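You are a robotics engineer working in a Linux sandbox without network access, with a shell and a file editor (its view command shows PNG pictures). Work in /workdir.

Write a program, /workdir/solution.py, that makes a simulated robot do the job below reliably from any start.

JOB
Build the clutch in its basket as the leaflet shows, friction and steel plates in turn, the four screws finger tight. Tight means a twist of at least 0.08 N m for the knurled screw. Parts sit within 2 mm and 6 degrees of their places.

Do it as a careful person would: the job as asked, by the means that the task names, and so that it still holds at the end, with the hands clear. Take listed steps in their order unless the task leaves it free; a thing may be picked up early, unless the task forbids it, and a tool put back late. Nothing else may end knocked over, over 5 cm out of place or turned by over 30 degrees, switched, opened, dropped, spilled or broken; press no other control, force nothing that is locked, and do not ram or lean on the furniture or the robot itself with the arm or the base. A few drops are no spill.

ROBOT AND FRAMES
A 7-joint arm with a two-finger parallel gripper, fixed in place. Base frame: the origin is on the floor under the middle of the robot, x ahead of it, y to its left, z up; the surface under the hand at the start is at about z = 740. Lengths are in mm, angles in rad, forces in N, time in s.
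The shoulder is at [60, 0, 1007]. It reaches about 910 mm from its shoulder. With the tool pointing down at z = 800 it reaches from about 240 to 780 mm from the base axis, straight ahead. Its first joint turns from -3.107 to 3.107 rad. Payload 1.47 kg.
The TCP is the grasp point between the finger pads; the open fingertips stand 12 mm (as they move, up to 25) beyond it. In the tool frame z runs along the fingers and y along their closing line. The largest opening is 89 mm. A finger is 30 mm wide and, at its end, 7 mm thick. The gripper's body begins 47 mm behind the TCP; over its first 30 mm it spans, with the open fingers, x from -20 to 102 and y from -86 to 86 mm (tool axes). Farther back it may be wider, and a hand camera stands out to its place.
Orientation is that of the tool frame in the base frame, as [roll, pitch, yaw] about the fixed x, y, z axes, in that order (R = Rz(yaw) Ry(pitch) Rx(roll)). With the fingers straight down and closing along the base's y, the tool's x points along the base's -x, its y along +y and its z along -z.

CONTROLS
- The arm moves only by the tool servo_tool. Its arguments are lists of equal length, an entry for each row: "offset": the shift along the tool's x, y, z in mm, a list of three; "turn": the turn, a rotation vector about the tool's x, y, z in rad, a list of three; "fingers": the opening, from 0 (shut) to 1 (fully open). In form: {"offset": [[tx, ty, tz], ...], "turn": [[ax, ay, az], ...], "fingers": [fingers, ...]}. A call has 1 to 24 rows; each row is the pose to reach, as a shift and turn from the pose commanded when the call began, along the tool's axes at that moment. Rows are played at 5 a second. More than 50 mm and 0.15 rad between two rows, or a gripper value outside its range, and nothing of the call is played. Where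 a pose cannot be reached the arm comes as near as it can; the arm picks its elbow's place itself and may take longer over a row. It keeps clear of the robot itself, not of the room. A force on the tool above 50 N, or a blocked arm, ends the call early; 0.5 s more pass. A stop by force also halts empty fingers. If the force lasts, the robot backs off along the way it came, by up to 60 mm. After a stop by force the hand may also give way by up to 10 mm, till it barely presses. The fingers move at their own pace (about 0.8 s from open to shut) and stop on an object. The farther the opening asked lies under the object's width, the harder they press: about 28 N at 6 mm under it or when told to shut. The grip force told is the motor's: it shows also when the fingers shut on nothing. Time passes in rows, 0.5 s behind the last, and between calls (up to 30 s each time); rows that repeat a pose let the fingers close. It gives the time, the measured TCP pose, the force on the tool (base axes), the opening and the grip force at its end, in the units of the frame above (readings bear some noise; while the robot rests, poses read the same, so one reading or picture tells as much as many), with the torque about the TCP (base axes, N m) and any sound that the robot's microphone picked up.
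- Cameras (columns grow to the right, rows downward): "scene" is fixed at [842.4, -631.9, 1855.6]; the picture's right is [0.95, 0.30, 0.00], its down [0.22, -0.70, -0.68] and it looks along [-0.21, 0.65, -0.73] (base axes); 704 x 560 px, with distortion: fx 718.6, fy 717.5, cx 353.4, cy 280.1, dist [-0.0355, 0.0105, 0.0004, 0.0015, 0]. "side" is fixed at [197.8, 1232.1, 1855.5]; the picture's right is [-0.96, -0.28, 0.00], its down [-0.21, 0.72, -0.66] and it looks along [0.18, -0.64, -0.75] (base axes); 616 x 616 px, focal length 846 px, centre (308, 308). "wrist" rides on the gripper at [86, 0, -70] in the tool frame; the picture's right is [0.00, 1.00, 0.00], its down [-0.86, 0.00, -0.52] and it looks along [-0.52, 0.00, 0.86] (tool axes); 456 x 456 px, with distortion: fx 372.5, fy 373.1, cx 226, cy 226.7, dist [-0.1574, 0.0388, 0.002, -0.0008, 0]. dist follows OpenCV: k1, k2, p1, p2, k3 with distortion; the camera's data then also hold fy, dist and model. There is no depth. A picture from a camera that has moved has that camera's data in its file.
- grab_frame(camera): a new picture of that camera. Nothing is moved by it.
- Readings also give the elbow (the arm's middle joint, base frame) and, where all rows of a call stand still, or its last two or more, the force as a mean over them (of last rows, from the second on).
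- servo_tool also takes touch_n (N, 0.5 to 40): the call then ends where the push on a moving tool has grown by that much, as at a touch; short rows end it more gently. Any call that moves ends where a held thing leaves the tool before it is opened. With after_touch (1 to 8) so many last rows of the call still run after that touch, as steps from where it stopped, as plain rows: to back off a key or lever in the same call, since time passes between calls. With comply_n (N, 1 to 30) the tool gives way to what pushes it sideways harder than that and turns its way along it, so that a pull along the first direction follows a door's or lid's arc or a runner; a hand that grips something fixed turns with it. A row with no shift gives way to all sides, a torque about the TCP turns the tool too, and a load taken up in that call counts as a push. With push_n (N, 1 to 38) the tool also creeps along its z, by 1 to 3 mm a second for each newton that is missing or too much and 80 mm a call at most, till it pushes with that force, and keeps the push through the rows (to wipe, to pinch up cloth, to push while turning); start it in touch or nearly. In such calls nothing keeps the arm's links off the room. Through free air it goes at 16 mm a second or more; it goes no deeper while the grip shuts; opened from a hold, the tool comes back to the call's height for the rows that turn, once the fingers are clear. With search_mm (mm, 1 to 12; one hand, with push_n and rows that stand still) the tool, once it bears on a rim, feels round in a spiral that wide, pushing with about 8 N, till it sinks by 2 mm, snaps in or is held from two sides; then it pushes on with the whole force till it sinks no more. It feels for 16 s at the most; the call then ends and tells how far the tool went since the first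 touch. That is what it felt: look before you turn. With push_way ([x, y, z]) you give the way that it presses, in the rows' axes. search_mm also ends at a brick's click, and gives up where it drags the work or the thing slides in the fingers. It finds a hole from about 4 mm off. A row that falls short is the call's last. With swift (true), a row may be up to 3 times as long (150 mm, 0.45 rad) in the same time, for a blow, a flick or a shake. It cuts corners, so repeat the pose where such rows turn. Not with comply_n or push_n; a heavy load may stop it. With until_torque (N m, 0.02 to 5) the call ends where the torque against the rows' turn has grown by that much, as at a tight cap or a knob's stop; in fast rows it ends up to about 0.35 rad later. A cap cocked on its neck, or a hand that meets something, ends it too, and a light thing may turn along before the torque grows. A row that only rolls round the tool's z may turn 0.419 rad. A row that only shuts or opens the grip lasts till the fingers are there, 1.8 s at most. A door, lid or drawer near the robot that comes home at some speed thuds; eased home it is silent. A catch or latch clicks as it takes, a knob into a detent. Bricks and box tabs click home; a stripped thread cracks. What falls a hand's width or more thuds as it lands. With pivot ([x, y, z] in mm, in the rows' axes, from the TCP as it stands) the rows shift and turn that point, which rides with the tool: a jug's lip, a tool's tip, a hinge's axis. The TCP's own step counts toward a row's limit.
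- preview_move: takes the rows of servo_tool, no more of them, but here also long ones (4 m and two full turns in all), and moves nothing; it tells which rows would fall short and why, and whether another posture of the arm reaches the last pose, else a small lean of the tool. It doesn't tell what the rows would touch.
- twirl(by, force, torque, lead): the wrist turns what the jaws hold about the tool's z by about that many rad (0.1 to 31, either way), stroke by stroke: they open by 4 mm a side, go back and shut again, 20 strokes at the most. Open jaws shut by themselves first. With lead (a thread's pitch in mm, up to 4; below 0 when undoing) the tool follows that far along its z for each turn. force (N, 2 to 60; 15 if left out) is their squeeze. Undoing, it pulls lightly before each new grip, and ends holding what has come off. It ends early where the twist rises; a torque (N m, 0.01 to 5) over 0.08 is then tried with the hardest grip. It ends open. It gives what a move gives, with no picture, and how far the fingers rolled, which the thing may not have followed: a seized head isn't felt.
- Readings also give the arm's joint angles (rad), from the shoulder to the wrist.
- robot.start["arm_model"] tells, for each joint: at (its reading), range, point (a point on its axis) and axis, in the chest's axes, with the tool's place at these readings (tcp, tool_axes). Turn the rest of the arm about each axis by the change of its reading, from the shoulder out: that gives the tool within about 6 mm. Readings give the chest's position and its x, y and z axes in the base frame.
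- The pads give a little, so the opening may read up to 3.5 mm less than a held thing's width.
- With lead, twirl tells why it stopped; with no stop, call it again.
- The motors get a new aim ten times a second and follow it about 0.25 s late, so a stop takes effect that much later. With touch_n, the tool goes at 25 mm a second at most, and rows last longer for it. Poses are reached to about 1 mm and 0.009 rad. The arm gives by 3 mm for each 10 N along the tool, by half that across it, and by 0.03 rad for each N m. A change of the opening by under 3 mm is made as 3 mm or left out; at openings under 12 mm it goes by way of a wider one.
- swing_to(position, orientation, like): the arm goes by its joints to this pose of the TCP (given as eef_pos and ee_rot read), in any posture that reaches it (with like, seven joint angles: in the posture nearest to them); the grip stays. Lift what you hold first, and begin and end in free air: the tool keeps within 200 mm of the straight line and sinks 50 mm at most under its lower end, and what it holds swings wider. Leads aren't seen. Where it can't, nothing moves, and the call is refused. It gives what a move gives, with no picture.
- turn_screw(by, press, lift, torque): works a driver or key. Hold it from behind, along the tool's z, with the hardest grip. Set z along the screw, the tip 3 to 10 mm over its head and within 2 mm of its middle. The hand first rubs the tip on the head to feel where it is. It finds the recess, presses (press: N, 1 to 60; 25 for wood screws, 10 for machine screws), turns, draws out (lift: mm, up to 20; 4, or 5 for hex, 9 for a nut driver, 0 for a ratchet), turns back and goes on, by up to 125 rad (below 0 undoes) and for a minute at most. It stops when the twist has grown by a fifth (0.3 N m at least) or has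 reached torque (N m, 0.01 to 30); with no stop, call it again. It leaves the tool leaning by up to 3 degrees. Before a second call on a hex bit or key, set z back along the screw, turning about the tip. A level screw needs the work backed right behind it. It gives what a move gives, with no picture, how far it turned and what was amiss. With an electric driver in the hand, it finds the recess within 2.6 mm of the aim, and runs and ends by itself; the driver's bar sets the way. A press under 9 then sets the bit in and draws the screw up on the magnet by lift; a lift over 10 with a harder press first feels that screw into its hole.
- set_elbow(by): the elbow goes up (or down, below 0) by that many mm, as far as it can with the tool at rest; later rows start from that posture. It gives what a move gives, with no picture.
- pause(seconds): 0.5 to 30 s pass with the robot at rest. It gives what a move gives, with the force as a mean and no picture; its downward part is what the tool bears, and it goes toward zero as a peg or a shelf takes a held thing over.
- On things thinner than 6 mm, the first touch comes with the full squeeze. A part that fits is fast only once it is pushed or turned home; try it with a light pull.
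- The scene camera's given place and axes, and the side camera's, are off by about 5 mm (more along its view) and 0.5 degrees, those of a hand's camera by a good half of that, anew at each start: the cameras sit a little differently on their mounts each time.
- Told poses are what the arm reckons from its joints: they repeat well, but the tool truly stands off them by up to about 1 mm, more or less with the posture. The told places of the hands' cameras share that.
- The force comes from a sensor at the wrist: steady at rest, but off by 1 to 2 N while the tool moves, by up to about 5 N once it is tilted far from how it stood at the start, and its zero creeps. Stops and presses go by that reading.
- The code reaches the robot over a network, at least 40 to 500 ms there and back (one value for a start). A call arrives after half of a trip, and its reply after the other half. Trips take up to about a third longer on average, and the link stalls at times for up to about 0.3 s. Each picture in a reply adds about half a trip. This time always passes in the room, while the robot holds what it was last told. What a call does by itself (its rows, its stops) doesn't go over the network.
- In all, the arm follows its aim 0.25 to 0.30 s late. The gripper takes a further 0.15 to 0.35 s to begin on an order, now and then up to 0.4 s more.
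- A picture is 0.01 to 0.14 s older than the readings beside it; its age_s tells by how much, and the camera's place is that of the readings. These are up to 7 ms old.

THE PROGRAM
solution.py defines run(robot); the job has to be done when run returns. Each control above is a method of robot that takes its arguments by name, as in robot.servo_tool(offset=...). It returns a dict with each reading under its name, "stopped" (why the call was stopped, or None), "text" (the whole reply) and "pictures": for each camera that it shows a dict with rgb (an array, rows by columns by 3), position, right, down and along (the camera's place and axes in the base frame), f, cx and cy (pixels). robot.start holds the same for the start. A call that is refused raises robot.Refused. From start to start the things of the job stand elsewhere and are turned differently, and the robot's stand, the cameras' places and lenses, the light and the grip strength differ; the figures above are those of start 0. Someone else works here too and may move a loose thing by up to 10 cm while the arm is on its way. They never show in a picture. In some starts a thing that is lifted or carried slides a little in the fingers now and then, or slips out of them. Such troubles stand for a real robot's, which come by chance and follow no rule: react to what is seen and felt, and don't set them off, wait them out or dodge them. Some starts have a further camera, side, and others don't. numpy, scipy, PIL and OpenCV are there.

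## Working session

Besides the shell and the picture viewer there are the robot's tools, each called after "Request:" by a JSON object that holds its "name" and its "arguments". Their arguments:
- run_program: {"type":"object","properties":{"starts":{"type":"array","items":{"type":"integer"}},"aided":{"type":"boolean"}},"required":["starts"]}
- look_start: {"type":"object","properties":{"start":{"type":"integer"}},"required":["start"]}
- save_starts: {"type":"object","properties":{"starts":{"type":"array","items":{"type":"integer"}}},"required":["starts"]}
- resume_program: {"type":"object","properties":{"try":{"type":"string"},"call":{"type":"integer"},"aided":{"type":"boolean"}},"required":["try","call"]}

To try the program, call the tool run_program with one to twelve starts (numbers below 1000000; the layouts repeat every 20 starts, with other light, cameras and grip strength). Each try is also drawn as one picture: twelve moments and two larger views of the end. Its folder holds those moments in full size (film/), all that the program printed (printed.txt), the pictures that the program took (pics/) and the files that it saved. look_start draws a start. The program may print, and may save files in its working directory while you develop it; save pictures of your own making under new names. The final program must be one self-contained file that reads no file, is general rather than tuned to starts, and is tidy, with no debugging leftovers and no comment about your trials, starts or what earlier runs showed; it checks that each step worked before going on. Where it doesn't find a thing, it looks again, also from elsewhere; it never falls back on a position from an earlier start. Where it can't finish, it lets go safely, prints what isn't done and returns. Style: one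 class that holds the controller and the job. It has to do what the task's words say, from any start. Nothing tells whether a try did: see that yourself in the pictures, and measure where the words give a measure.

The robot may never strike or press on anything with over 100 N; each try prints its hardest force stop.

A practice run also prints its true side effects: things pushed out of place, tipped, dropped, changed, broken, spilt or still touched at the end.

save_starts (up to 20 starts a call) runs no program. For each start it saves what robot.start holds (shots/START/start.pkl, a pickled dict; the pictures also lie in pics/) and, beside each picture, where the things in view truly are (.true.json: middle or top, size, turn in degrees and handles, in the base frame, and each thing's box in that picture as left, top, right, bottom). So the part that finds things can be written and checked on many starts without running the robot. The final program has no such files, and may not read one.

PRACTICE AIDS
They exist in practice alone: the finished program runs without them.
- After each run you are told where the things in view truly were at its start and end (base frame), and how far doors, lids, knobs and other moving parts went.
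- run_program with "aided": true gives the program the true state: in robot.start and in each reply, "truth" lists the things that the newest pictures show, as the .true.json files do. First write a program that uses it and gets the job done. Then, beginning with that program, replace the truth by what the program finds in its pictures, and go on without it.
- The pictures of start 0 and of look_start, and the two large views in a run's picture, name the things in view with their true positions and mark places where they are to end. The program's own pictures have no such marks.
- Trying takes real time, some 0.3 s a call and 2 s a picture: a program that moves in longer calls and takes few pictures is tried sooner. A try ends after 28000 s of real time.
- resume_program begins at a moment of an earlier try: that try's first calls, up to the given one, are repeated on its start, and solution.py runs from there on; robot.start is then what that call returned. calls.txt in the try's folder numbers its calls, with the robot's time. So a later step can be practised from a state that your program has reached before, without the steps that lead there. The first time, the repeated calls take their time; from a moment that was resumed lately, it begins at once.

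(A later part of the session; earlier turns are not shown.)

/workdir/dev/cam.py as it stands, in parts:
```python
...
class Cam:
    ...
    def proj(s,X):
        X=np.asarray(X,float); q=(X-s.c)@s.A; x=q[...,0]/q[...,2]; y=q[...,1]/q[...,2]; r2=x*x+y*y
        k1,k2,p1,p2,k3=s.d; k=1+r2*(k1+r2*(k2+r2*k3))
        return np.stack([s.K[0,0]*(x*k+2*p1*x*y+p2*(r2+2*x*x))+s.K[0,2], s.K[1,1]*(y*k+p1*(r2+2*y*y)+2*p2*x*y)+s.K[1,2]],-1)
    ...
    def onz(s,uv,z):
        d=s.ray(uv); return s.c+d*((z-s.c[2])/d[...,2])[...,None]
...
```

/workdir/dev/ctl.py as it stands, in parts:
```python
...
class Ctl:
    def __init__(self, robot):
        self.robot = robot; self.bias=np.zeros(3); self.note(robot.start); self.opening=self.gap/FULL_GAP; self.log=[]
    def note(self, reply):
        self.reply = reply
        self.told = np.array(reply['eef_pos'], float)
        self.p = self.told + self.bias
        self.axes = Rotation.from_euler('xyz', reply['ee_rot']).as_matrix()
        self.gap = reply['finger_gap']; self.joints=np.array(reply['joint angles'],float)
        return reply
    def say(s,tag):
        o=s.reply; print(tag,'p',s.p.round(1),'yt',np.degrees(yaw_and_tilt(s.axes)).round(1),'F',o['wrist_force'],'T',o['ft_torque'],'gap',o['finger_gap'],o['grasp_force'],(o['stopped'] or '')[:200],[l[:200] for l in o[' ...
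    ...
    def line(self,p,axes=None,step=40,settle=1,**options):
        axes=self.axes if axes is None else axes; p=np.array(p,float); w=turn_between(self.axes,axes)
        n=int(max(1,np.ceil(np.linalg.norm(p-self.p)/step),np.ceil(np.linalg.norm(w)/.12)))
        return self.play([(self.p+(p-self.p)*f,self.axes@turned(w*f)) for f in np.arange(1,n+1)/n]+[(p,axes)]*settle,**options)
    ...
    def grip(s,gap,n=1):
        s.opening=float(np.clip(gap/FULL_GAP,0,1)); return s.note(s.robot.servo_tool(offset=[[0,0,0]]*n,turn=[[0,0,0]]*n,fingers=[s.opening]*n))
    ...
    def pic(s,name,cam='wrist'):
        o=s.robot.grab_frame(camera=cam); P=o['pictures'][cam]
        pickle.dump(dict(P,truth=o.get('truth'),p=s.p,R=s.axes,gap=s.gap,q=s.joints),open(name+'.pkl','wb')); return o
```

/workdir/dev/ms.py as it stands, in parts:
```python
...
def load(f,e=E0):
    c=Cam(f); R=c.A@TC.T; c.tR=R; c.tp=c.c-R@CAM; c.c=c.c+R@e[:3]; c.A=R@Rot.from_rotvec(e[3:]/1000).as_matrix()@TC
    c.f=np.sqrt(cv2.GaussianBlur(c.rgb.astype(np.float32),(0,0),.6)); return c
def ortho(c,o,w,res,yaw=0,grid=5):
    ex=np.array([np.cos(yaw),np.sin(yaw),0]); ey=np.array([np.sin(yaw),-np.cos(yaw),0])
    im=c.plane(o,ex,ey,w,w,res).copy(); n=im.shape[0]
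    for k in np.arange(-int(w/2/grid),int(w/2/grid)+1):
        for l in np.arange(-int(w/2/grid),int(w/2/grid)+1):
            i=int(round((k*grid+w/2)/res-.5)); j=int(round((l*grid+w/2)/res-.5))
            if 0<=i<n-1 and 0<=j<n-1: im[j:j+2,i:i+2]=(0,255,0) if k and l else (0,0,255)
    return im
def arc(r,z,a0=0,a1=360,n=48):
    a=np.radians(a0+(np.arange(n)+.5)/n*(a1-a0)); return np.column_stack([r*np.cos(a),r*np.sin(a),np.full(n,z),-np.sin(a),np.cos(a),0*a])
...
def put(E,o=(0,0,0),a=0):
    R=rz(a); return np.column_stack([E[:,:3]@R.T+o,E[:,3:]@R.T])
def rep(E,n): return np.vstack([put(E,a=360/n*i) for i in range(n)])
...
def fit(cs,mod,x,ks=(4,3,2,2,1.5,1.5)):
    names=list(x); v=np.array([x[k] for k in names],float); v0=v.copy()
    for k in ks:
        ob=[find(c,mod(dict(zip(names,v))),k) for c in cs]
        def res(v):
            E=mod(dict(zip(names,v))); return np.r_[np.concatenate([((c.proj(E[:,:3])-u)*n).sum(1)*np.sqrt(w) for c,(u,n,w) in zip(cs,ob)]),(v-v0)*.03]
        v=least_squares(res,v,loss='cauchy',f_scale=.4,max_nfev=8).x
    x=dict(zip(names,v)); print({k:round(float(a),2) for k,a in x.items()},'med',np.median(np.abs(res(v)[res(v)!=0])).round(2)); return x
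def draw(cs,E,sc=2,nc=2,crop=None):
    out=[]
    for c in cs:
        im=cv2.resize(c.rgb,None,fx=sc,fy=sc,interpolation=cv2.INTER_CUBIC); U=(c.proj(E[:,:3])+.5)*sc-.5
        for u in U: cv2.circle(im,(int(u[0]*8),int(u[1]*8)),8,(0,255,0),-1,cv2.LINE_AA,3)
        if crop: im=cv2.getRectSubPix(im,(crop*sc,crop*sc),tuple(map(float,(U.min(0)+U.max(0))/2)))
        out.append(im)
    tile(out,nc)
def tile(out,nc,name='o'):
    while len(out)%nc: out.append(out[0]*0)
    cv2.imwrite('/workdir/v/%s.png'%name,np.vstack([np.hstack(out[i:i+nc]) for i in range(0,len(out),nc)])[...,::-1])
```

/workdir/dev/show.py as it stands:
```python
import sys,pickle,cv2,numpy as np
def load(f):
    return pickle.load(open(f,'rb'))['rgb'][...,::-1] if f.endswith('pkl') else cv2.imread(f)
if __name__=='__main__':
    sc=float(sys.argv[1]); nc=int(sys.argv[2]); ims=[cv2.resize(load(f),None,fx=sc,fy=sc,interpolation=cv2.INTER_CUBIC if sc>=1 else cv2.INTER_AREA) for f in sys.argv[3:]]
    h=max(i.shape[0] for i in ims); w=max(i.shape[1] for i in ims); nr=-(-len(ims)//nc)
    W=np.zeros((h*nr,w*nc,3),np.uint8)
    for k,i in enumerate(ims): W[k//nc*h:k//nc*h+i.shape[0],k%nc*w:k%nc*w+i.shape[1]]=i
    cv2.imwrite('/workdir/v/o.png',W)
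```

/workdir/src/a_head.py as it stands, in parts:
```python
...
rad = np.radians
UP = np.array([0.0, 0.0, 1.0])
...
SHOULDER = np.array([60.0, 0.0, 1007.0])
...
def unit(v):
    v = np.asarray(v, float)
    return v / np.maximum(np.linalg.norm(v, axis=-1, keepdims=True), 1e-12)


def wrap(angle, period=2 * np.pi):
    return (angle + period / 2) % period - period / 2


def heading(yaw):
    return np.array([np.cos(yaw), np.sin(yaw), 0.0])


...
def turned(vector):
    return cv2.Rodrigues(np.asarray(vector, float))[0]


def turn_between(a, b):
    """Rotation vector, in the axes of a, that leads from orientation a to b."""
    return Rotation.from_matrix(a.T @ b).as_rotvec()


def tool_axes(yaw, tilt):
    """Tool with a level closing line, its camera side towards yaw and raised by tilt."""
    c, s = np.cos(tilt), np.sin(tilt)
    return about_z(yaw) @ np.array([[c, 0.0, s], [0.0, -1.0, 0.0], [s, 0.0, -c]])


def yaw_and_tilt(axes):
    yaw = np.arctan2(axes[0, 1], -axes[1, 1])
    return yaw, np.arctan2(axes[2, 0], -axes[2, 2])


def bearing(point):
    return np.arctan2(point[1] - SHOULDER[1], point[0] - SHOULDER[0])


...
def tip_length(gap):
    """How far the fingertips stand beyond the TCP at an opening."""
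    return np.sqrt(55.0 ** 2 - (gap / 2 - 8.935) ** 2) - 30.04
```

View /workdir/v/o.png

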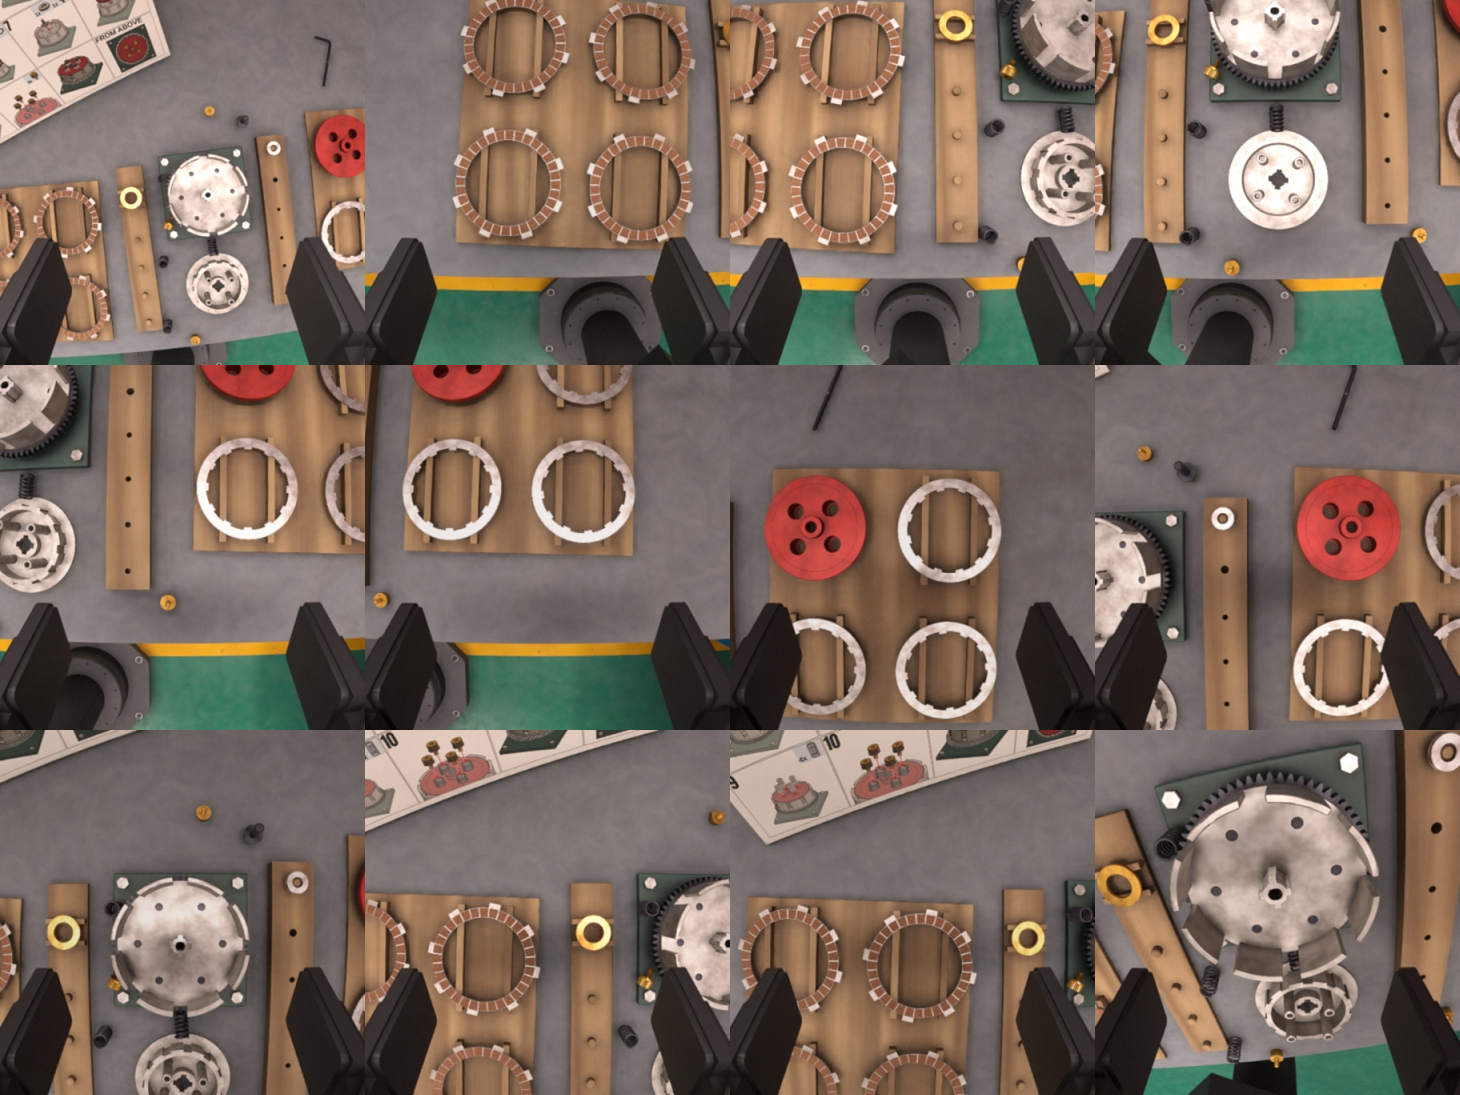

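```bash
cd /workdir; cat > src/b_arm.py <<'E'

# ---------------------------------------------------------------- the arm

def arm_from(start):
    model, chest = start["arm_model"], np.array(start["chest position"], float)
    return Thing(at=np.array(model["at"]), range=np.array(model["range"]),
                 point=np.array(model["point"]) + chest, axis=unit(model["axis"]),
                 tcp=np.array(model["tcp"]) + chest, axes=np.array(model["tool_axes"]).T)


def forward(arm, joints):
    """TCP, tool axes, and each joint's point and axis."""
    turn, shift = np.eye(3), np.zeros(3)
    points, axes = np.zeros((7, 3)), np.zeros((7, 3))
    for i in range(7):
        points[i], axes[i] = turn @ arm.point[i] + shift, turn @ arm.axis[i]
        turn = turn @ turned(arm.axis[i] * (joints[i] - arm.at[i]))
        shift = points[i] - turn @ arm.point[i]
    return turn @ arm.tcp + shift, turn @ arm.axes, points, axes


def posture(arm, place, axes):
    """Joint angles with the elbow up that reach a pose with room to spare, or None."""
    if np.linalg.norm(place - 247 * axes[:, 2] - SHOULDER) > 730:
        return None
    facing = bearing(place - 200 * axes[:, 2])
    joints = np.array([facing, 0.3, 0, 1.7, 0, 1.4, -wrap(yaw_and_tilt(axes)[0] - facing)])
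    free = [0, 1, 3, 4, 5, 6]
    for _ in range(40):
        tcp, now, points, hinges = forward(arm, joints)
        miss = np.r_[(place - tcp) / 300, cv2.Rodrigues(axes @ now.T)[0].ravel()]
        if np.abs(miss).max() < 1e-3:
            within = (joints > arm.range[:, 0] + 0.1) & (joints < arm.range[:, 1] - 0.1)
            stretch = np.linalg.norm(points[5] - SHOULDER)
            return joints if within.all() and stretch < 643 and points[5, 2] > 830 else None
        rates = np.c_[np.cross(hinges, tcp - points) / 300, hinges][free].T
        step = np.linalg.solve(rates.T @ rates + 1e-4 * np.eye(6), rates.T @ miss)
        joints[free] += step / max(1.0, np.abs(step).max() / 0.3)
    return None

E
cat >> dev/ctl.py <<'E'
    def swing(s,p,yaw,tilt):
        R=tool_axes(yaw,tilt); q=posture(s.arm,np.array(p,float),R)
        if q is None: print('NOIK',np.round(p),np.degrees([yaw,tilt])); return False
        t=s.reply['clock']
        s.note(s.robot.swing_to(position=(np.array(p)-s.bias).tolist(),orientation=Rotation.from_matrix(R).as_euler('xyz').tolist(),like=q.tolist()))
        if s.verbose: print('swing %.1fs'%(s.reply['clock']-t),'err',s.p-p,np.degrees(turn_between(R,s.axes)),'dq',s.joints-q,'q',q,s.reply['stopped'])
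        return True
    verbose=False
    def hop(s,p,yaw,tilt,safe=920):
        p=np.array(p,float)
        if s.p[2]<safe-5: s.line([s.p[0],s.p[1],safe],settle=0)
        ok=s.swing([p[0],p[1],max(p[2],safe)],yaw,tilt)
        if ok and p[2]<safe: s.line(p,tool_axes(yaw,tilt))
        return ok
E
sed -i 's/self.robot = robot; self.bias=np.zeros(3);/self.robot = robot; self.arm=arm_from(robot.start) if "arm_model" in robot.start else arm_from(START0); self.bias=np.zeros(3);/' dev/ctl.py
python3 - <<'E'
import pickle
st=pickle.load(open('/workdir/shots/0/start.pkl','rb'))
open('/workdir/dev/ctl.py','a').write('START0=%r\n'%{k:st[k] for k in('arm_model','chest position')})
exec(open('/workdir/src/a_head.py').read()+open('/workdir/src/b_arm.py').read())
import time
np.set_printoptions(precision=2,suppress=True,linewidth=170)
arm=arm_from(st); e=[]
for p,R,q in pickle.load(open('/workdir/runs/012_start0/all.pkl','rb'))['log']: e.append(forward(arm,q)[0]-p)
print(np.abs(e).max(0))
t=time.time();n=0
for r,z in((350,770),(500,770),(640,850),(800,770)):
  for tilt in(-25,0,30,45,60,75,90):
    row=''
    for rel in range(-180,180,15):
        q=posture(arm,np.array([60+r,0,z]),tool_axes(rad(rel),rad(tilt)));n+=1
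        row+=' . ' if q is None else '%2d '%round(q[5]*10)
    print(r,'%3d'%tilt,row)
print((time.time()-t)/n)
E
cat > dev/e3.py <<'E'
def run(robot):
    b=Ctl(robot); b.verbose=True
    for az,r,z,rel,t in [(35,620,1100,0,31),(70,420,976,-30,31),(10,420,976,30,31),(10,420,920,-120,0),(35,640,920,120,0),(35,640,920,110,0),(35,635,920,110,0),(35,640,920,60,80),(35,640,920,-60,80),(35,500,920,-70,60),(0,850,900,0,42),(35,640,900,0,42),(60,400,920,0,-25)]:
        b.swing(SHOULDER*[1,1,0]+r*heading(rad(az))+z*UP,rad(az+rel),rad(t)); p=b.p.copy()
        b.line(b.p-40*UP); print('   ',b.p-p,b.joints); b.line(p)
    print(b.reply['text'])
E
cat src/a_head.py src/b_arm.py dev/ctl.py dev/e3.py > solution.py
```

```text
[0.72 0.78 0.73]
350 -25  .  1  2  3  4  6  7  8  8  9 10 10 10 10 10  9  8  8  7  6  4  3  2  1 
350   0  .  4  4  4  4  4  4  4  4  4  4  4  4  4  4  4  4  4  4  4  4  4  4  4 
350  30  .  . 11 10  9  9  7  6  5  4  3  1 -5  1  3  4  5  6  7  9  9 10 11  . 
350  45  .  . 14 13 12 11 10  9  8  7  6  5 -12  5  6  7  8  9 10 11 12 13 14  . 
350  60  .  . 17 16 15 14 12 11 11 10  .  .  .  .  . 10 11 11 12 14 15 16 17  . 
350  75  .  . 20 18 17 16 15 14  .  .  .  .  .  .  .  .  . 14 15 16 17 18 20  . 
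350  90  .  . 22 21 20 18 17  .  .  .  .  .  .  .  .  .  .  . 17 18 20 21 22  . 
500 -25  .  1  2  4  5  7  8  9 10 11 12 13 13 13 12 11 10  9  8  7  5  4  2  1 
500   0  .  6  6  6  6  6  6  6  6  6  6  6  6  6  6  6  6  6  6  6  6  6  6  6 
500  30  .  . 13 12 11 10  9  7  6  4  2  1 -3  1  2  4  6  7  9 10 11 12 13  . 
500  45  .  . 17 16 14 13 11  9  8  6  5  4 -8  4  5  6  8  9 11 13 14 16 17  . 
500  60  .  .  . 19 17 15 13 12 10  9  8  .  .  .  8  9 10 12 13 15 17 19  .  . 
500  75  .  .  .  . 20 18 16 14 13 12  .  .  .  .  . 12 13 14 16 18 20  .  .  . 
500  90  .  .  .  .  . 20 18 17 16  .  .  .  .  .  .  . 16 17 18 20  .  .  .  . 
640 -25  .  3  5  6  8 10 12 14 15  .  .  .  .  .  .  . 15 14 12 10  8  6  5  3 
640   0  . 11 11 11 11 11 11 11 11 11 11 11 11 11 11 11 11 11 11 11 11 11 11 11 
640  30  .  .  .  .  . 14 12 10  8  6  4  2  1  2  4  6  8 10 12 14  .  .  .  . 
640  45  .  .  .  .  . 17 14 11  9  6  4  1 -3  1  4  6  9 11 14 17  .  .  .  . 
640  60  .  .  .  .  .  . 15 13 10  8  6  4 -8  4  6  8 10 13 15  .  .  .  .  . 
640  75  .  .  .  .  .  . 17 15 13 11  9  8 -12  8  9 11 12 15 17  .  .  .  .  . 
640  90  .  .  .  .  .  . 19 17 15 14 13  .  .  . 13 14 15 17 19  .  .  .  .  . 
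800 -25  .  7  8  .  .  .  .  .  .  .  .  .  .  .  .  .  .  .  .  .  .  .  8  7 
800   0  .  .  .  .  .  .  .  .  .  .  .  .  .  .  .  .  .  .  .  .  .  .  .  . 
800  30  .  .  .  .  .  .  .  .  .  .  7  5  4  5  7  .  .  .  .  .  .  .  .  . 
800  45  .  .  .  .  .  .  .  .  .  7  4  2 -1  2  4  7  .  .  .  .  .  .  .  . 
800  60  .  .  .  .  .  .  .  .  .  8  5  3  .  3  5  8  .  .  .  .  .  .  .  . 
800  75  .  .  .  .  .  .  .  .  . 10  8  6  .  6  8 10  .  .  .  .  .  .  .  . 
800  90  .  .  .  .  .  .  .  .  .  . 10 10  . 10 10  .  .  .  .  .  .  .  .  . 
0.0012569090440159752
```

Request:
{"name": "run_program", "arguments": {"starts": [0]}}

```text
start 0: the program ran to its end; ended at 68 s after 39 calls; force stops 0; side effects: none; picture: runs/013_start0/film.png
truly, at the start (base frame, mm): thrust washer middle [503.0, 457.0, 758.0], turned -45.0 degrees; clutch hub middle [473.0, 243.0, 761.0], turned -142.0 degrees; friction plate middle [184.0, 523.0, 757.0], turned -25.0 degrees; steel plate middle [694.0, 108.0, 757.0], turned -46.0 degrees; friction plate middle [283.0, 416.0, 757.0], turned -21.0 degrees; steel plate middle [795.0, 2.0, 757.0], turned -39.0 degrees; friction plate middle [299.0, 629.0, 757.0], turned -17.0 degrees; steel plate middle [908.0, 110.0, 757.0], turned -32.0 degrees; friction plate middle [397.0, 521.0, 757.0], turned -13.0 degrees; push pin middle [726.0, 386.0, 763.0], turned -107.0 degrees; thrust bearing middle [719.0, 317.0, 769.0], turned -45.0 degrees; pressure plate middle [807.0, 216.0, 761.0], turned -41.0 degrees; clutch spring middle [449.0, 345.0, 755.0], turned 54.0 degrees; clutch spring middle [562.0, 434.0, 765.0], turned 96.0 degrees; clutch spring middle [520.0, 292.0, 751.0], turned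 139.0 degrees; clutch spring middle [360.0, 268.0, 755.0], turned 86.0 degrees
truly, at the end (base frame, mm): thrust washer middle [503.0, 457.0, 758.0], turned -45.0 degrees; clutch hub middle [473.0, 243.0, 761.0], turned -142.0 degrees; friction plate middle [184.0, 523.0, 757.0], turned -25.0 degrees; steel plate middle [694.0, 108.0, 757.0], turned -46.0 degrees; friction plate middle [283.0, 416.0, 757.0], turned -21.0 degrees; steel plate middle [795.0, 2.0, 757.0], turned -39.0 degrees; friction plate middle [299.0, 629.0, 757.0], turned -17.0 degrees; steel plate middle [908.0, 110.0, 757.0], turned -32.0 degrees; friction plate middle [397.0, 521.0, 757.0], turned -13.0 degrees; push pin middle [726.0, 386.0, 763.0], turned -107.0 degrees; thrust bearing middle [719.0, 317.0, 769.0], turned -45.0 degrees; pressure plate middle [807.0, 216.0, 761.0], turned -41.0 degrees; clutch spring middle [449.0, 345.0, 755.0], turned 54.0 degrees; clutch spring middle [562.0, 434.0, 765.0], turned 96.0 degrees; clutch spring middle [520.0, 292.0, 751.0], turned 139.0 degrees; clutch spring middle [360.0, 268.0, 755.0], turned 86.0 degrees
    2.3  -0.    0.95  2.09] None
    [ -0.9  -0.3 -40.3] [ 0.07 -0.04  0.1   2.36  0.    0.83  2.09]
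swing 5.5s err [0.54 0.21 0.  ] [0.09 0.   0.13] dq [ 0.01  0.   -0.01 -0.    0.01  0.   -0.  ] q [ 0.61  0.63  0.    1.29 -0.    1.22 -2.09] None
    [ -1.2   0.  -40.6] [ 0.61  0.67 -0.    1.35  0.    1.13 -2.09]
swing 1.0s err [-0.06 -0.29  0.2 ] [ 0.02 -0.   -0.13] dq [ 0.02  0.   -0.02 -0.    0.01  0.   -0.01] q [ 0.61  0.63  0.    1.29 -0.    1.22 -1.92] None
    [ -0.4   0.1 -39.8] [ 0.62  0.66 -0.01  1.36  0.01  1.12 -1.93]
swing 0.9s err [-0.16 -0.02 -0.1 ] [ 0.02 -0.   -0.13] dq [ 0.01 -0.   -0.01  0.    0.01 -0.   -0.01] q [ 0.61  0.61  0.    1.32 -0.    1.21 -1.92] None
    [  0.2   0.3 -39.5] [ 0.61  0.64  0.    1.39  0.    1.11 -1.92]
swing 2.6s err [ 0.34 -0.09  0.  ] [-0.14  0.04  0.02] dq [-0.03  0.    0.03 -0.   -0.01 -0.02  0.  ] q [ 0.26  0.64  0.    1.74  1.57  1.33 -2.37] None
    [ -0.5   0.1 -40.3] [ 0.23  0.72  0.04  1.72  1.57  1.31 -2.43]
swing 6.1s err [0.64 0.01 0.  ] [-0.16  0.1   0.13] dq [ 0.02  0.   -0.02 -0.    0.01 -0.01  0.  ] q [ 0.96  0.64  0.    1.74 -1.57  1.33  2.37] None
    [ -0.8  -0.3 -40.6] [ 0.98  0.72 -0.02  1.72 -1.58  1.32  2.44]
swing 1.2s err [-0.78  0.21 -0.1 ] [ 0.43  0.33 -0.2 ] dq [ 0.01 -0.   -0.01  0.01 -0.01 -0.    0.  ] q [ 1.    0.24  0.    2.13 -1.16  1.23  2.31] None
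    [  0.6  -0.1 -39.3] [ 1.01  0.32 -0.01  2.14 -1.2   1.19  2.4 ]
swing 3.4s err [ 0.3  0.1 -0.3] [ 0.12 -0.06 -0.17] dq [-0.    0.    0.01 -0.01  0.    0.01 -0.01] q [ 0.    1.08  0.    0.9  -0.    0.43  0.  ] None
    [ -0.1  -0.2 -39.3] [-0.    1.15  0.    0.9  -0.    0.36 -0.01]
swing 3.0s err [ 0.94 -1.09  0.1 ] [-0.02 -0.    0.25] dq [-0.02  0.    0.01  0.   -0.05  0.    0.04] q [ 0.61  0.36  0.    2.14 -0.01 -0.1   0.  ] None
    [ -0.2   0.8 -40.2] [ 0.61  0.46 -0.01  2.15 -0.05 -0.2   0.05]
swing 2.5s err [-0.2   0.09  0.  ] [-0.13  0.19 -0.09] dq [-0.07 -0.    0.07  0.   -0.01 -0.    0.01] q [ 1.05  0.17  0.    1.94 -0.    1.46  0.  ] None
    [  0.3  -0.3 -39.9] [ 0.98  0.22  0.08  2.   -0.02  1.36  0.01]
clock: 68.1
eef_pos: [259.5, 346.8, 920.4]
ee_rot: [-3.141, 0.433, 1.049]
wrist_force: [-0.4, -0.2, 0.0]
ft_torque: [0.04, -0.04, 0.01]
finger_gap: 88.8
grasp_force: 0.0
joint angles: [0.97, 0.169, 0.084, 1.944, -0.012, 1.459, 0.01]
elbow: [113.0, 86.2, 1287.0]
joints allow a turn about the tool's z of: [2.967, -3.142]
chest position: [-0.1, -0.1, 1007.0]
chest axes: [[1.0, 0.0, 0.0], [0.0, 1.0, 0.0], [0.0, 0.0, 1.0]]
```

```bash
cd /workdir; sed -n 232,275p runs/011_start0/calls.txt | tr '\n' ';'; python3 - <<'E'
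import sys; sys.path.insert(0,'dev')
from ms import *
cs=[load('runs/011_start0/%s.pkl'%n) for n in('top_45_85','top_-45_55')]
def mod(x): 
    return put(rep(put(np.vstack([arc(x['ro'],x['z'],n=16),arc(x['ri'],x['z'],n=16)]),(x['r'],0,0)),4),(x['x'],x['y'],0),x['a'])
x=fit(cs,mod,dict(x=586.8,y=361.75,a=-.4,r=27,z=829.5,ro=4.7,ri=3.1))
def mod2(x): 
    return put(np.vstack([rep(put(arc(x['rc'],x['z'],n=16),(27,0,0)),4),arc(x['r'],x['z'])]),(x['x'],x['y'],0),x['a'])
y=fit(cs,mod2,dict(x=586.8,y=361.75,a=-.4,r=56.5,z=816.5,rc=9))
draw(cs,np.vstack([mod(x),mod2(y)]),sc=4,crop=160)
cs=[load('runs/011_start0/%s.pkl'%n) for n in('scr_-60_80','scr_-60_50')]
def mod3(x): return put(np.vstack([arc(x['r'],x['h'],n=24),arc(x['rs'],x['top'],n=12)]),(x['x'],x['y'],0))
z=fit(cs,mod3,dict(x=366,y=211,r=8.5,h=751,rs=2.8,top=761.5))
im=cv2.imread('v/o.png'); draw(cs,np.vstack([mod3(z),put(arc(z['r'],739.5,n=24),(z['x'],z['y'],0))]),sc=8,crop=80); cv2.imwrite('v/o.png',np.vstack([im,cv2.imread('v/o.png')]))
E
```

```text
232 312.6 s grab_frame;233 314.0 s servo_tool;234 314.8 s servo_tool;235 315.6 s servo_tool;236 316.5 s servo_tool;237 316.6 s grab_frame;238 318.4 s servo_tool;239 319.2 s servo_tool;240 321.1 s servo_tool;241 322.2 s servo_tool;242 322.3 s grab_frame;243 324.4 s servo_tool;244 326.0 s servo_tool;245 327.2 s servo_tool;246 328.2 s servo_tool;247 328.3 s grab_frame;248 330.2 s servo_tool;249 331.8 s servo_tool;250 334.2 s servo_tool;251 335.8 s servo_tool;252 335.9 s grab_frame;253 340.9 s servo_tool;254 342.1 s servo_tool;255 343.7 s servo_tool;256 344.5 s servo_tool;257 345.5 s servo_tool;258 346.3 s servo_tool;259 346.4 s grab_frame;260 347.5 s servo_tool;261 350.5 s servo_tool;262 351.7 s servo_tool;263 351.8 s grab_frame;264 352.6 s servo_tool;265 354.5 s servo_tool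;266 355.7 s servo_tool;267 355.8 s grab_frame;268 357.0 s servo_tool;269 358.5 s servo_tool;270 359.7 s servo_tool;271 359.8 s grab_frame;272 361.1 s servo_tool;273 366.3 s servo_tool;274 367.5 s servo_tool;275 367.6 s grab_frame;{'x': 587.01, 'y': 361.98, 'a': -0.05, 'r': 26.93, 'z': 829.76, 'ro': 4.85, 'ri': 3.07} med 0.23
{'x': 586.76, 'y': 362.25, 'a': -0.19, 'r': 56.14, 'z': 817.27, 'rc': 8.86} med 0.23
{'x': 366.03, 'y': 210.72, 'r': 8.52, 'h': 750.36, 'rs': 1.97, 'top': 761.24} med 0.13
```

View /workdir/v/o.png

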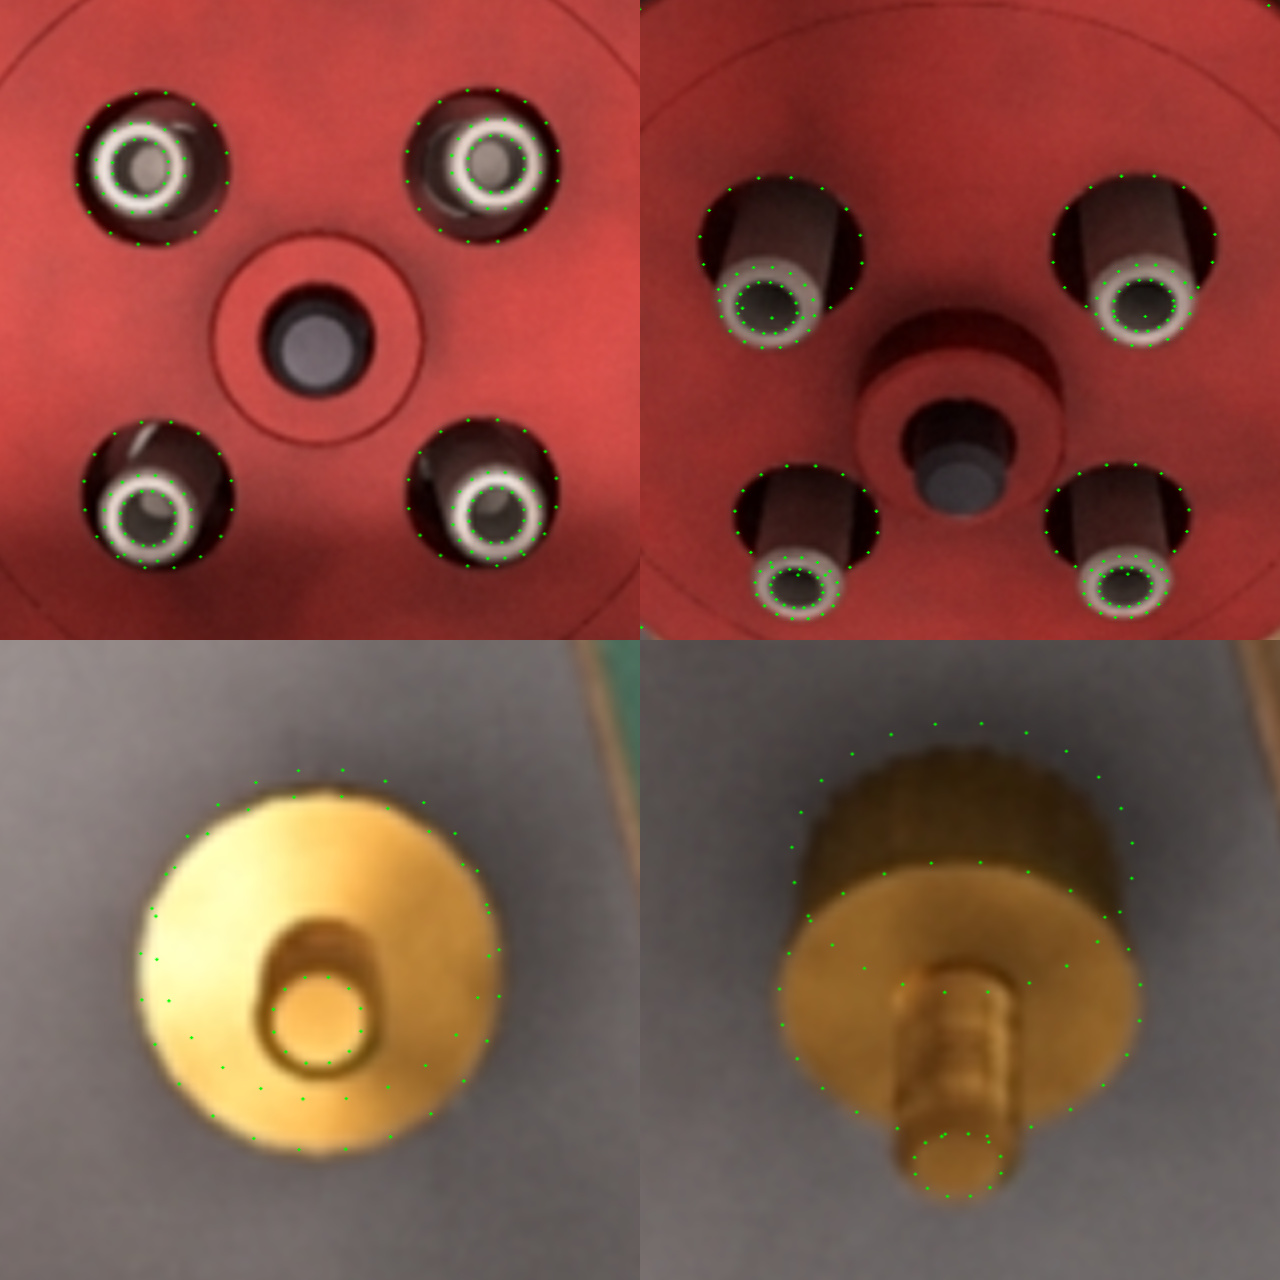

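```bash
cd /workdir; python3 - <<'E'
import sys; sys.path.insert(0,'dev')
from ms import *
cs=[load('runs/011_start0/%s.pkl'%n) for n in('top_45_85','asm_45_70','pp2')]
for uv in ((460,227),(456,314)):
    X=cs[0].onz(np.array(uv)/1.1,766.5)
    x=fit(cs,lambda x:put(arc(x['r'],766.5,n=24),(x['x'],x['y'],0)),dict(x=X[0],y=X[1],r=3))
E
cat >> dev/ctl.py <<'E'
def held(x0,z0,gap): return np.array([x0,0,tip_length(gap)+z0])
def at(b,X,yaw,tilt,h,dz=0,**kw):
    R=tool_axes(rad(yaw),rad(tilt)); return b.line(np.array(X,float)+dz*UP-R@h,R,**kw)
def hov(b,X,yaw,tilt,h,dz):
    R=tool_axes(rad(yaw),rad(tilt)); return b.hop(np.array(X,float)+dz*UP-R@h,rad(yaw),rad(tilt),safe=900)
E
```

```text
{'x': 678.56, 'y': 284.06, 'r': 3.85} med 0.24
{'x': 642.66, 'y': 248.93, 'r': 2.53} med 0.16
```

```bash
cd /workdir; python3 - <<'E'
import sys; sys.path.insert(0,'dev')
from ms import *
c=load('runs/011_start0/pp2.pkl'); d=load('runs/004_start0/bear_20_90.pkl')
tile([ortho(c,[678.56,284.06,766.5],20,.05,grid=2),ortho(c,[642.66,248.93,766.5],20,.05,grid=2),ortho(d,[678.56,284.06,766.5],20,.05,grid=2)],3)
E
cat > dev/e4.py <<'E'
def run(robot):
    b=Ctl(robot); b.bias=np.array([0.3,1.15,-0.5]); b.note(b.reply)
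    C=np.array([587.0,362.0,0]); post=[C+26.95*heading(k*np.pi/2) for k in range(4)]
    # spring
    b.grip(32); S=[449,346,762.5]; h=held(0,0,17)
    hov(b,S,30,0,h,40); b.pic('s0'); at(b,S,30,0,h,touch_n=4,step=3); b.say('sp0'); b.grip(8,2); b.say('sp'); at(b,S,30,0,h,40); b.pic('s1')
    P=post[0]+[0,0,830+23]; hov(b,P,0,0,h,6); b.pic('s2'); at(b,P,0,0,h,-32,touch_n=4,step=3); b.say('sp down'); print(b.p+b.axes@h); b.pic('s3'); b.grip(26); b.line(b.p+60*UP); b.pic('s4')
    # screw
    S=[366,210.7,754.5]; h=held(-6,0,6); b.grip(20)
    hov(b,S,90,-25,h,40); b.pic('a0'); at(b,S,90,-25,h,touch_n=4,step=3); b.say('a0'); b.grip(0,2); b.say('a'); at(b,S,90,-25,h,40); b.pic('a1')
    L=[440,215,748]; hov(b,L,90,65,h,15); b.pic('a2'); at(b,L,90,65,h,-2,touch_n=3,step=1.5); b.say('lay'); print(b.p+b.axes@h); b.pic('a3'); b.grip(24); b.pic('a4'); b.line(b.p+30*UP); b.pic('a5')
    h=held(-6,0,17); hov(b,np.array(L)+[0,9,0],90,-15,h,70); b.pic('a6'); hov(b,np.array(L)+[0,9,0],0,0,h,70); b.pic('a7')
E
cat src/a_head.py src/b_arm.py dev/ctl.py dev/e4.py > solution.py
```

```text
(no output)
```

View /workdir/v/o.png

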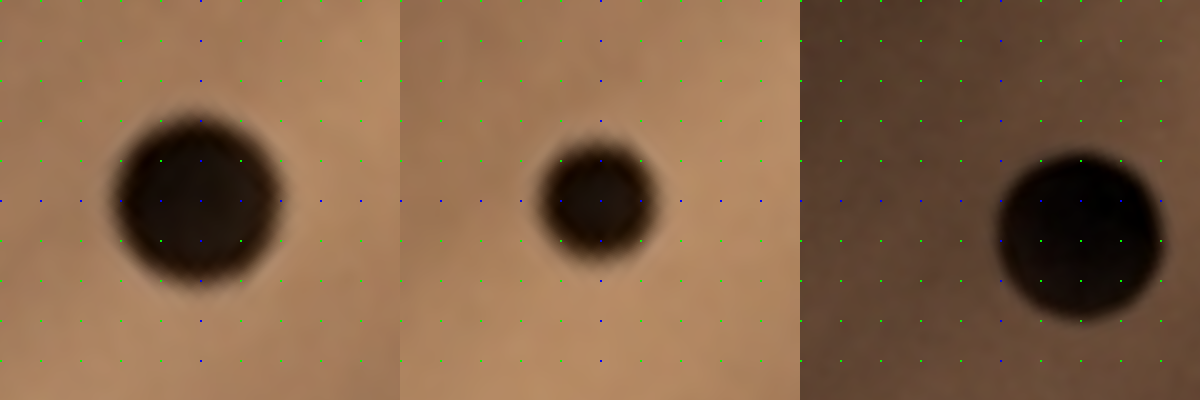

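Request:
{"name": "resume_program", "arguments": {"try": "011_start0", "call": 259, "aided": true}}

```text
start 0: the program ran to its end; ended at 402 s after 44 calls; force stops 0; side effects: none; picture: runs/014_start0/film.png
truly, at the start (base frame, mm): thrust washer middle [503.0, 457.0, 758.0], turned -45.0 degrees; clutch hub middle [473.0, 243.0, 761.0], turned -142.0 degrees; friction plate middle [184.0, 523.0, 757.0], turned -25.0 degrees; steel plate middle [694.0, 108.0, 757.0], turned -46.0 degrees; friction plate middle [283.0, 416.0, 757.0], turned -21.0 degrees; steel plate middle [795.0, 2.0, 757.0], turned -39.0 degrees; friction plate middle [299.0, 629.0, 757.0], turned -17.0 degrees; steel plate middle [908.0, 110.0, 757.0], turned -32.0 degrees; friction plate middle [397.0, 521.0, 757.0], turned -13.0 degrees; push pin middle [726.0, 386.0, 763.0], turned -107.0 degrees; thrust bearing middle [719.0, 317.0, 769.0], turned -45.0 degrees; pressure plate middle [807.0, 216.0, 761.0], turned -41.0 degrees; clutch spring middle [449.0, 345.0, 755.0], turned 54.0 degrees; clutch spring middle [562.0, 434.0, 765.0], turned 96.0 degrees; clutch spring middle [520.0, 292.0, 751.0], turned 139.0 degrees; clutch spring middle [360.0, 268.0, 755.0], turned 86.0 degrees
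truly, at the end (base frame, mm): clutch hub middle [587.0, 361.0, 809.0], turned -135.0 degrees; friction plate middle [587.0, 361.0, 803.0], turned -90.0 degrees; friction plate middle [587.0, 361.0, 798.0], turned -90.0 degrees; friction plate middle [587.0, 360.0, 808.0], turned -90.0 degrees; friction plate middle [587.0, 361.0, 794.0], turned -45.0 degrees; push pin middle [587.0, 361.0, 812.0], turned -107.0 degrees; thrust bearing middle [587.0, 361.0, 810.0], turned -29.0 degrees; pressure plate middle [587.0, 361.0, 812.0], turned -45.0 degrees; clutch spring middle [614.0, 360.0, 814.0], turned 23.0 degrees; clutch spring middle [562.0, 434.0, 765.0], turned 96.0 degrees; clutch spring middle [524.0, 296.0, 749.0], turned 139.0 degrees; clutch spring middle [360.0, 268.0, 755.0], turned 86.0 degrees; knurled screw middle [441.0, 220.0, 748.0], turned -171.0 degrees; knurled screw middle [542.0, 81.0, 751.0], turned 71.0 degrees; knurled screw middle [510.0, 380.0, 758.0], turned -163.0 degrees; knurled screw middle [707.0, 443.0, 751.0], turned -109.0 degrees
sp0 p [449.7 345.8 787.7] yt [29.9 -0.2] F [0.1, 0.0, 0.3] T [0.0, 0.05, 0.01] gap 31.9 0.1  []
sp p [449.7 345.8 787.7] yt [30.4 -0.3] F [0.3, 0.2, 0.5] T [-0.04, 0.07, 0.0] gap 16.8 20.6  []
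sp down p [614.1 361.4 846.6] yt [0. 0.] F [0.2, 0.1, 1.2] T [0.02, 0.03, 0.01] gap 16.8 20.9 stopped in row 14: the force on the tool changed by as much as was asked; the commanded pose now lies on the row's line, as far along as the tool got []
[614.1  361.36 821.64]
a0 p [366.1 226.6 774.9] yt [ 89.8 -24.9] F [0.0, -0.1, 0.4] T [0.04, 0.03, 0.0] gap 19.6 0.0  []
a p [366.1 226.6 774.9] yt [ 90.3 -24.9] F [-0.1, -0.2, 0.5] T [0.05, 0.02, 0.0] gap 4.8 26.0  []
lay p [440.3 195.8 763.7] yt [89.8 64.8] F [1.0, -0.3, 0.2] T [0.06, 0.07, 0.13] gap 4.8 25.9 stopped in row 13: the force on the tool changed by as much as was asked; the commanded pose now lies on the row's line, as far along as the tool got []
[440.34 215.49 747.78]
```

```bash
cd /workdir; python3 - <<'E'
import sys; sys.path.insert(0,'dev')
from ms import *
cs=[load('runs/011_start0/%s.pkl'%n) for n in('top_45_85','asm_45_70','pp2')]+[load('runs/004_start0/bear_20_90.pkl')]
c=cs[2]
for X in ([678.56,284.06,766.5],[642.66,248.93,766.5]):
    X=c.onz(c.proj(np.array(X)),760)
    x=fit(cs,lambda x:put(arc(x['r'],x['z'],n=24),(x['x'],x['y'],0)),dict(x=X[0],y=X[1],z=760,r=3.5))
import pickle
for n in ('a1','a3','a6'): print([t for t in pickle.load(open('runs/014_start0/%s.pkl'%n,'rb'))['truth'] if 'screw' in t['name'] or 'spring' in t['name']])
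E
python3 dev/show.py .8 4 runs/014_start0/{s0,s1,s2,s4,a0,a1,a2,a3,a4,a5,a6,a7}.pkl
```

```text
{'x': 680.52, 'y': 279.97, 'z': 758.73, 'r': 4.02} med 0.11
{'x': 643.34, 'y': 243.46, 'z': 758.56, 'r': 2.63} med 0.15
[{'name': 'clutch spring', 'centre': [614.0, 360.0, 814.0], 'size': [17.0, 17.0, 30.0], 'yaw': 23.0, 'tilt': 0, 'foot_top_z': [799.0, 829.0]}, {'name': 'clutch spring', 'centre': [562.0, 434.0, 765.0], 'size': [17.0, 17.0, 30.0], 'yaw': 96.0, 'tilt': 0, 'foot_top_z': [750.0, 780.0]}, {'name': 'clutch spring', 'centre': [524.0, 296.0, 749.0], 'size': [17.0, 17.0, 30.0], 'yaw': 139.0, 'tilt': 90, 'foot_top_z': [738.0, 759.0]}, {'name': 'clutch spring', 'centre': [360.0, 268.0, 755.0], 'size': [17.0, 17.0, 30.0], 'yaw': 86.0, 'tilt': 0, 'foot_top_z': [740.0, 770.0]}, {'name': 'knurled screw', 'centre': [365.0, 210.0, 790.0], 'size': [17.0, 17.0, 21.0], 'yaw': -99.0, 'tilt': 179, 'foot_top_z': [779.0, 800.0]}, {'name': 'knurled screw', 'centre': [542.0, 81.0, 751.0], 'size': [17.0, 17.0, 21.0], 'yaw': 71.0, 'tilt': 180, 'foot_top_z': [740.0, 761.0]}, {'name': 'knurled screw', 'centre': [510.0, 380.0, 758.0], 'size': [17.0, 17.0, 21.0], 'yaw': -163.0, 'tilt': 93, 'foot_top_z': [750.0, 767.0]}, {'name': 'knurled screw', 'centre': [707.0, 443.0, 751.0], 'size': [17.0, 17.0, 21.0], 'yaw': -109.0, 'tilt': 180, 'foot_top_z': [740.0, 761.0]}]
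[{'name': 'clutch spring', 'centre': [614.0, 360.0, 814.0], 'size': [17.0, 17.0, 30.0], 'yaw': 23.0, 'tilt': 0, 'foot_top_z': [799.0, 829.0]}, {'name': 'clutch spring', 'centre': [562.0, 434.0, 765.0], 'size': [17.0, 17.0, 30.0], 'yaw': 96.0, 'tilt': 0, 'foot_top_z': [750.0, 780.0]}, {'name': 'clutch spring', 'centre': [524.0, 296.0, 749.0], 'size': [17.0, 17.0, 30.0], 'yaw': 139.0, 'tilt': 90, 'foot_top_z': [738.0, 759.0]}, {'name': 'clutch spring', 'centre': [360.0, 268.0, 755.0], 'size': [17.0, 17.0, 30.0], 'yaw': 86.0, 'tilt': 0, 'foot_top_z': [740.0, 770.0]}, {'name': 'knurled screw', 'centre': [440.0, 219.0, 748.0], 'size': [17.0, 17.0, 21.0], 'yaw': -178.0, 'tilt': 90, 'foot_top_z': [739.0, 758.0]}, {'name': 'knurled screw', 'centre': [542.0, 81.0, 751.0], 'size': [17.0, 17.0, 21.0], 'yaw': 71.0, 'tilt': 180, 'foot_top_z': [740.0, 761.0]}, {'name': 'knurled screw', 'centre': [510.0, 380.0, 758.0], 'size': [17.0, 17.0, 21.0], 'yaw': -163.0, 'tilt': 93, 'foot_top_z': [750.0, 767.0]}, {'name': 'knurled screw', 'centre': [707.0, 443.0, 751.0], 'size': [17.0, 17.0, 21.0], 'yaw': -109.0, 'tilt': 180, 'foot_top_z': [740.0, 761.0]}]
[{'name': 'clutch spring', 'centre': [614.0, 360.0, 814.0], 'size': [17.0, 17.0, 30.0], 'yaw': 23.0, 'tilt': 0, 'foot_top_z': [799.0, 829.0]}, {'name': 'clutch spring', 'centre': [562.0, 434.0, 765.0], 'size': [17.0, 17.0, 30.0], 'yaw': 96.0, 'tilt': 0, 'foot_top_z': [750.0, 780.0]}, {'name': 'clutch spring', 'centre': [524.0, 296.0, 749.0], 'size': [17.0, 17.0, 30.0], 'yaw': 139.0, 'tilt': 90, 'foot_top_z': [738.0, 759.0]}, {'name': 'clutch spring', 'centre': [360.0, 268.0, 755.0], 'size': [17.0, 17.0, 30.0], 'yaw': 86.0, 'tilt': 0, 'foot_top_z': [740.0, 770.0]}, {'name': 'knurled screw', 'centre': [441.0, 220.0, 748.0], 'size': [17.0, 17.0,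 21.0], 'yaw': -171.0, 'tilt': 93, 'foot_top_z': [737.0, 759.0]}, {'name': 'knurled screw', 'centre': [542.0, 81.0, 751.0], 'size': [17.0, 17.0, 21.0], 'yaw': 71.0, 'tilt': 180, 'foot_top_z': [740.0, 761.0]}, {'name': 'knurled screw', 'centre': [510.0, 380.0, 758.0], 'size': [17.0, 17.0, 21.0], 'yaw': -163.0, 'tilt': 93, 'foot_top_z': [750.0, 767.0]}, {'name': 'knurled screw', 'centre': [707.0, 443.0, 751.0], 'size': [17.0, 17.0, 21.0], 'yaw': -109.0, 'tilt': 180, 'foot_top_z': [740.0, 761.0]}]
```

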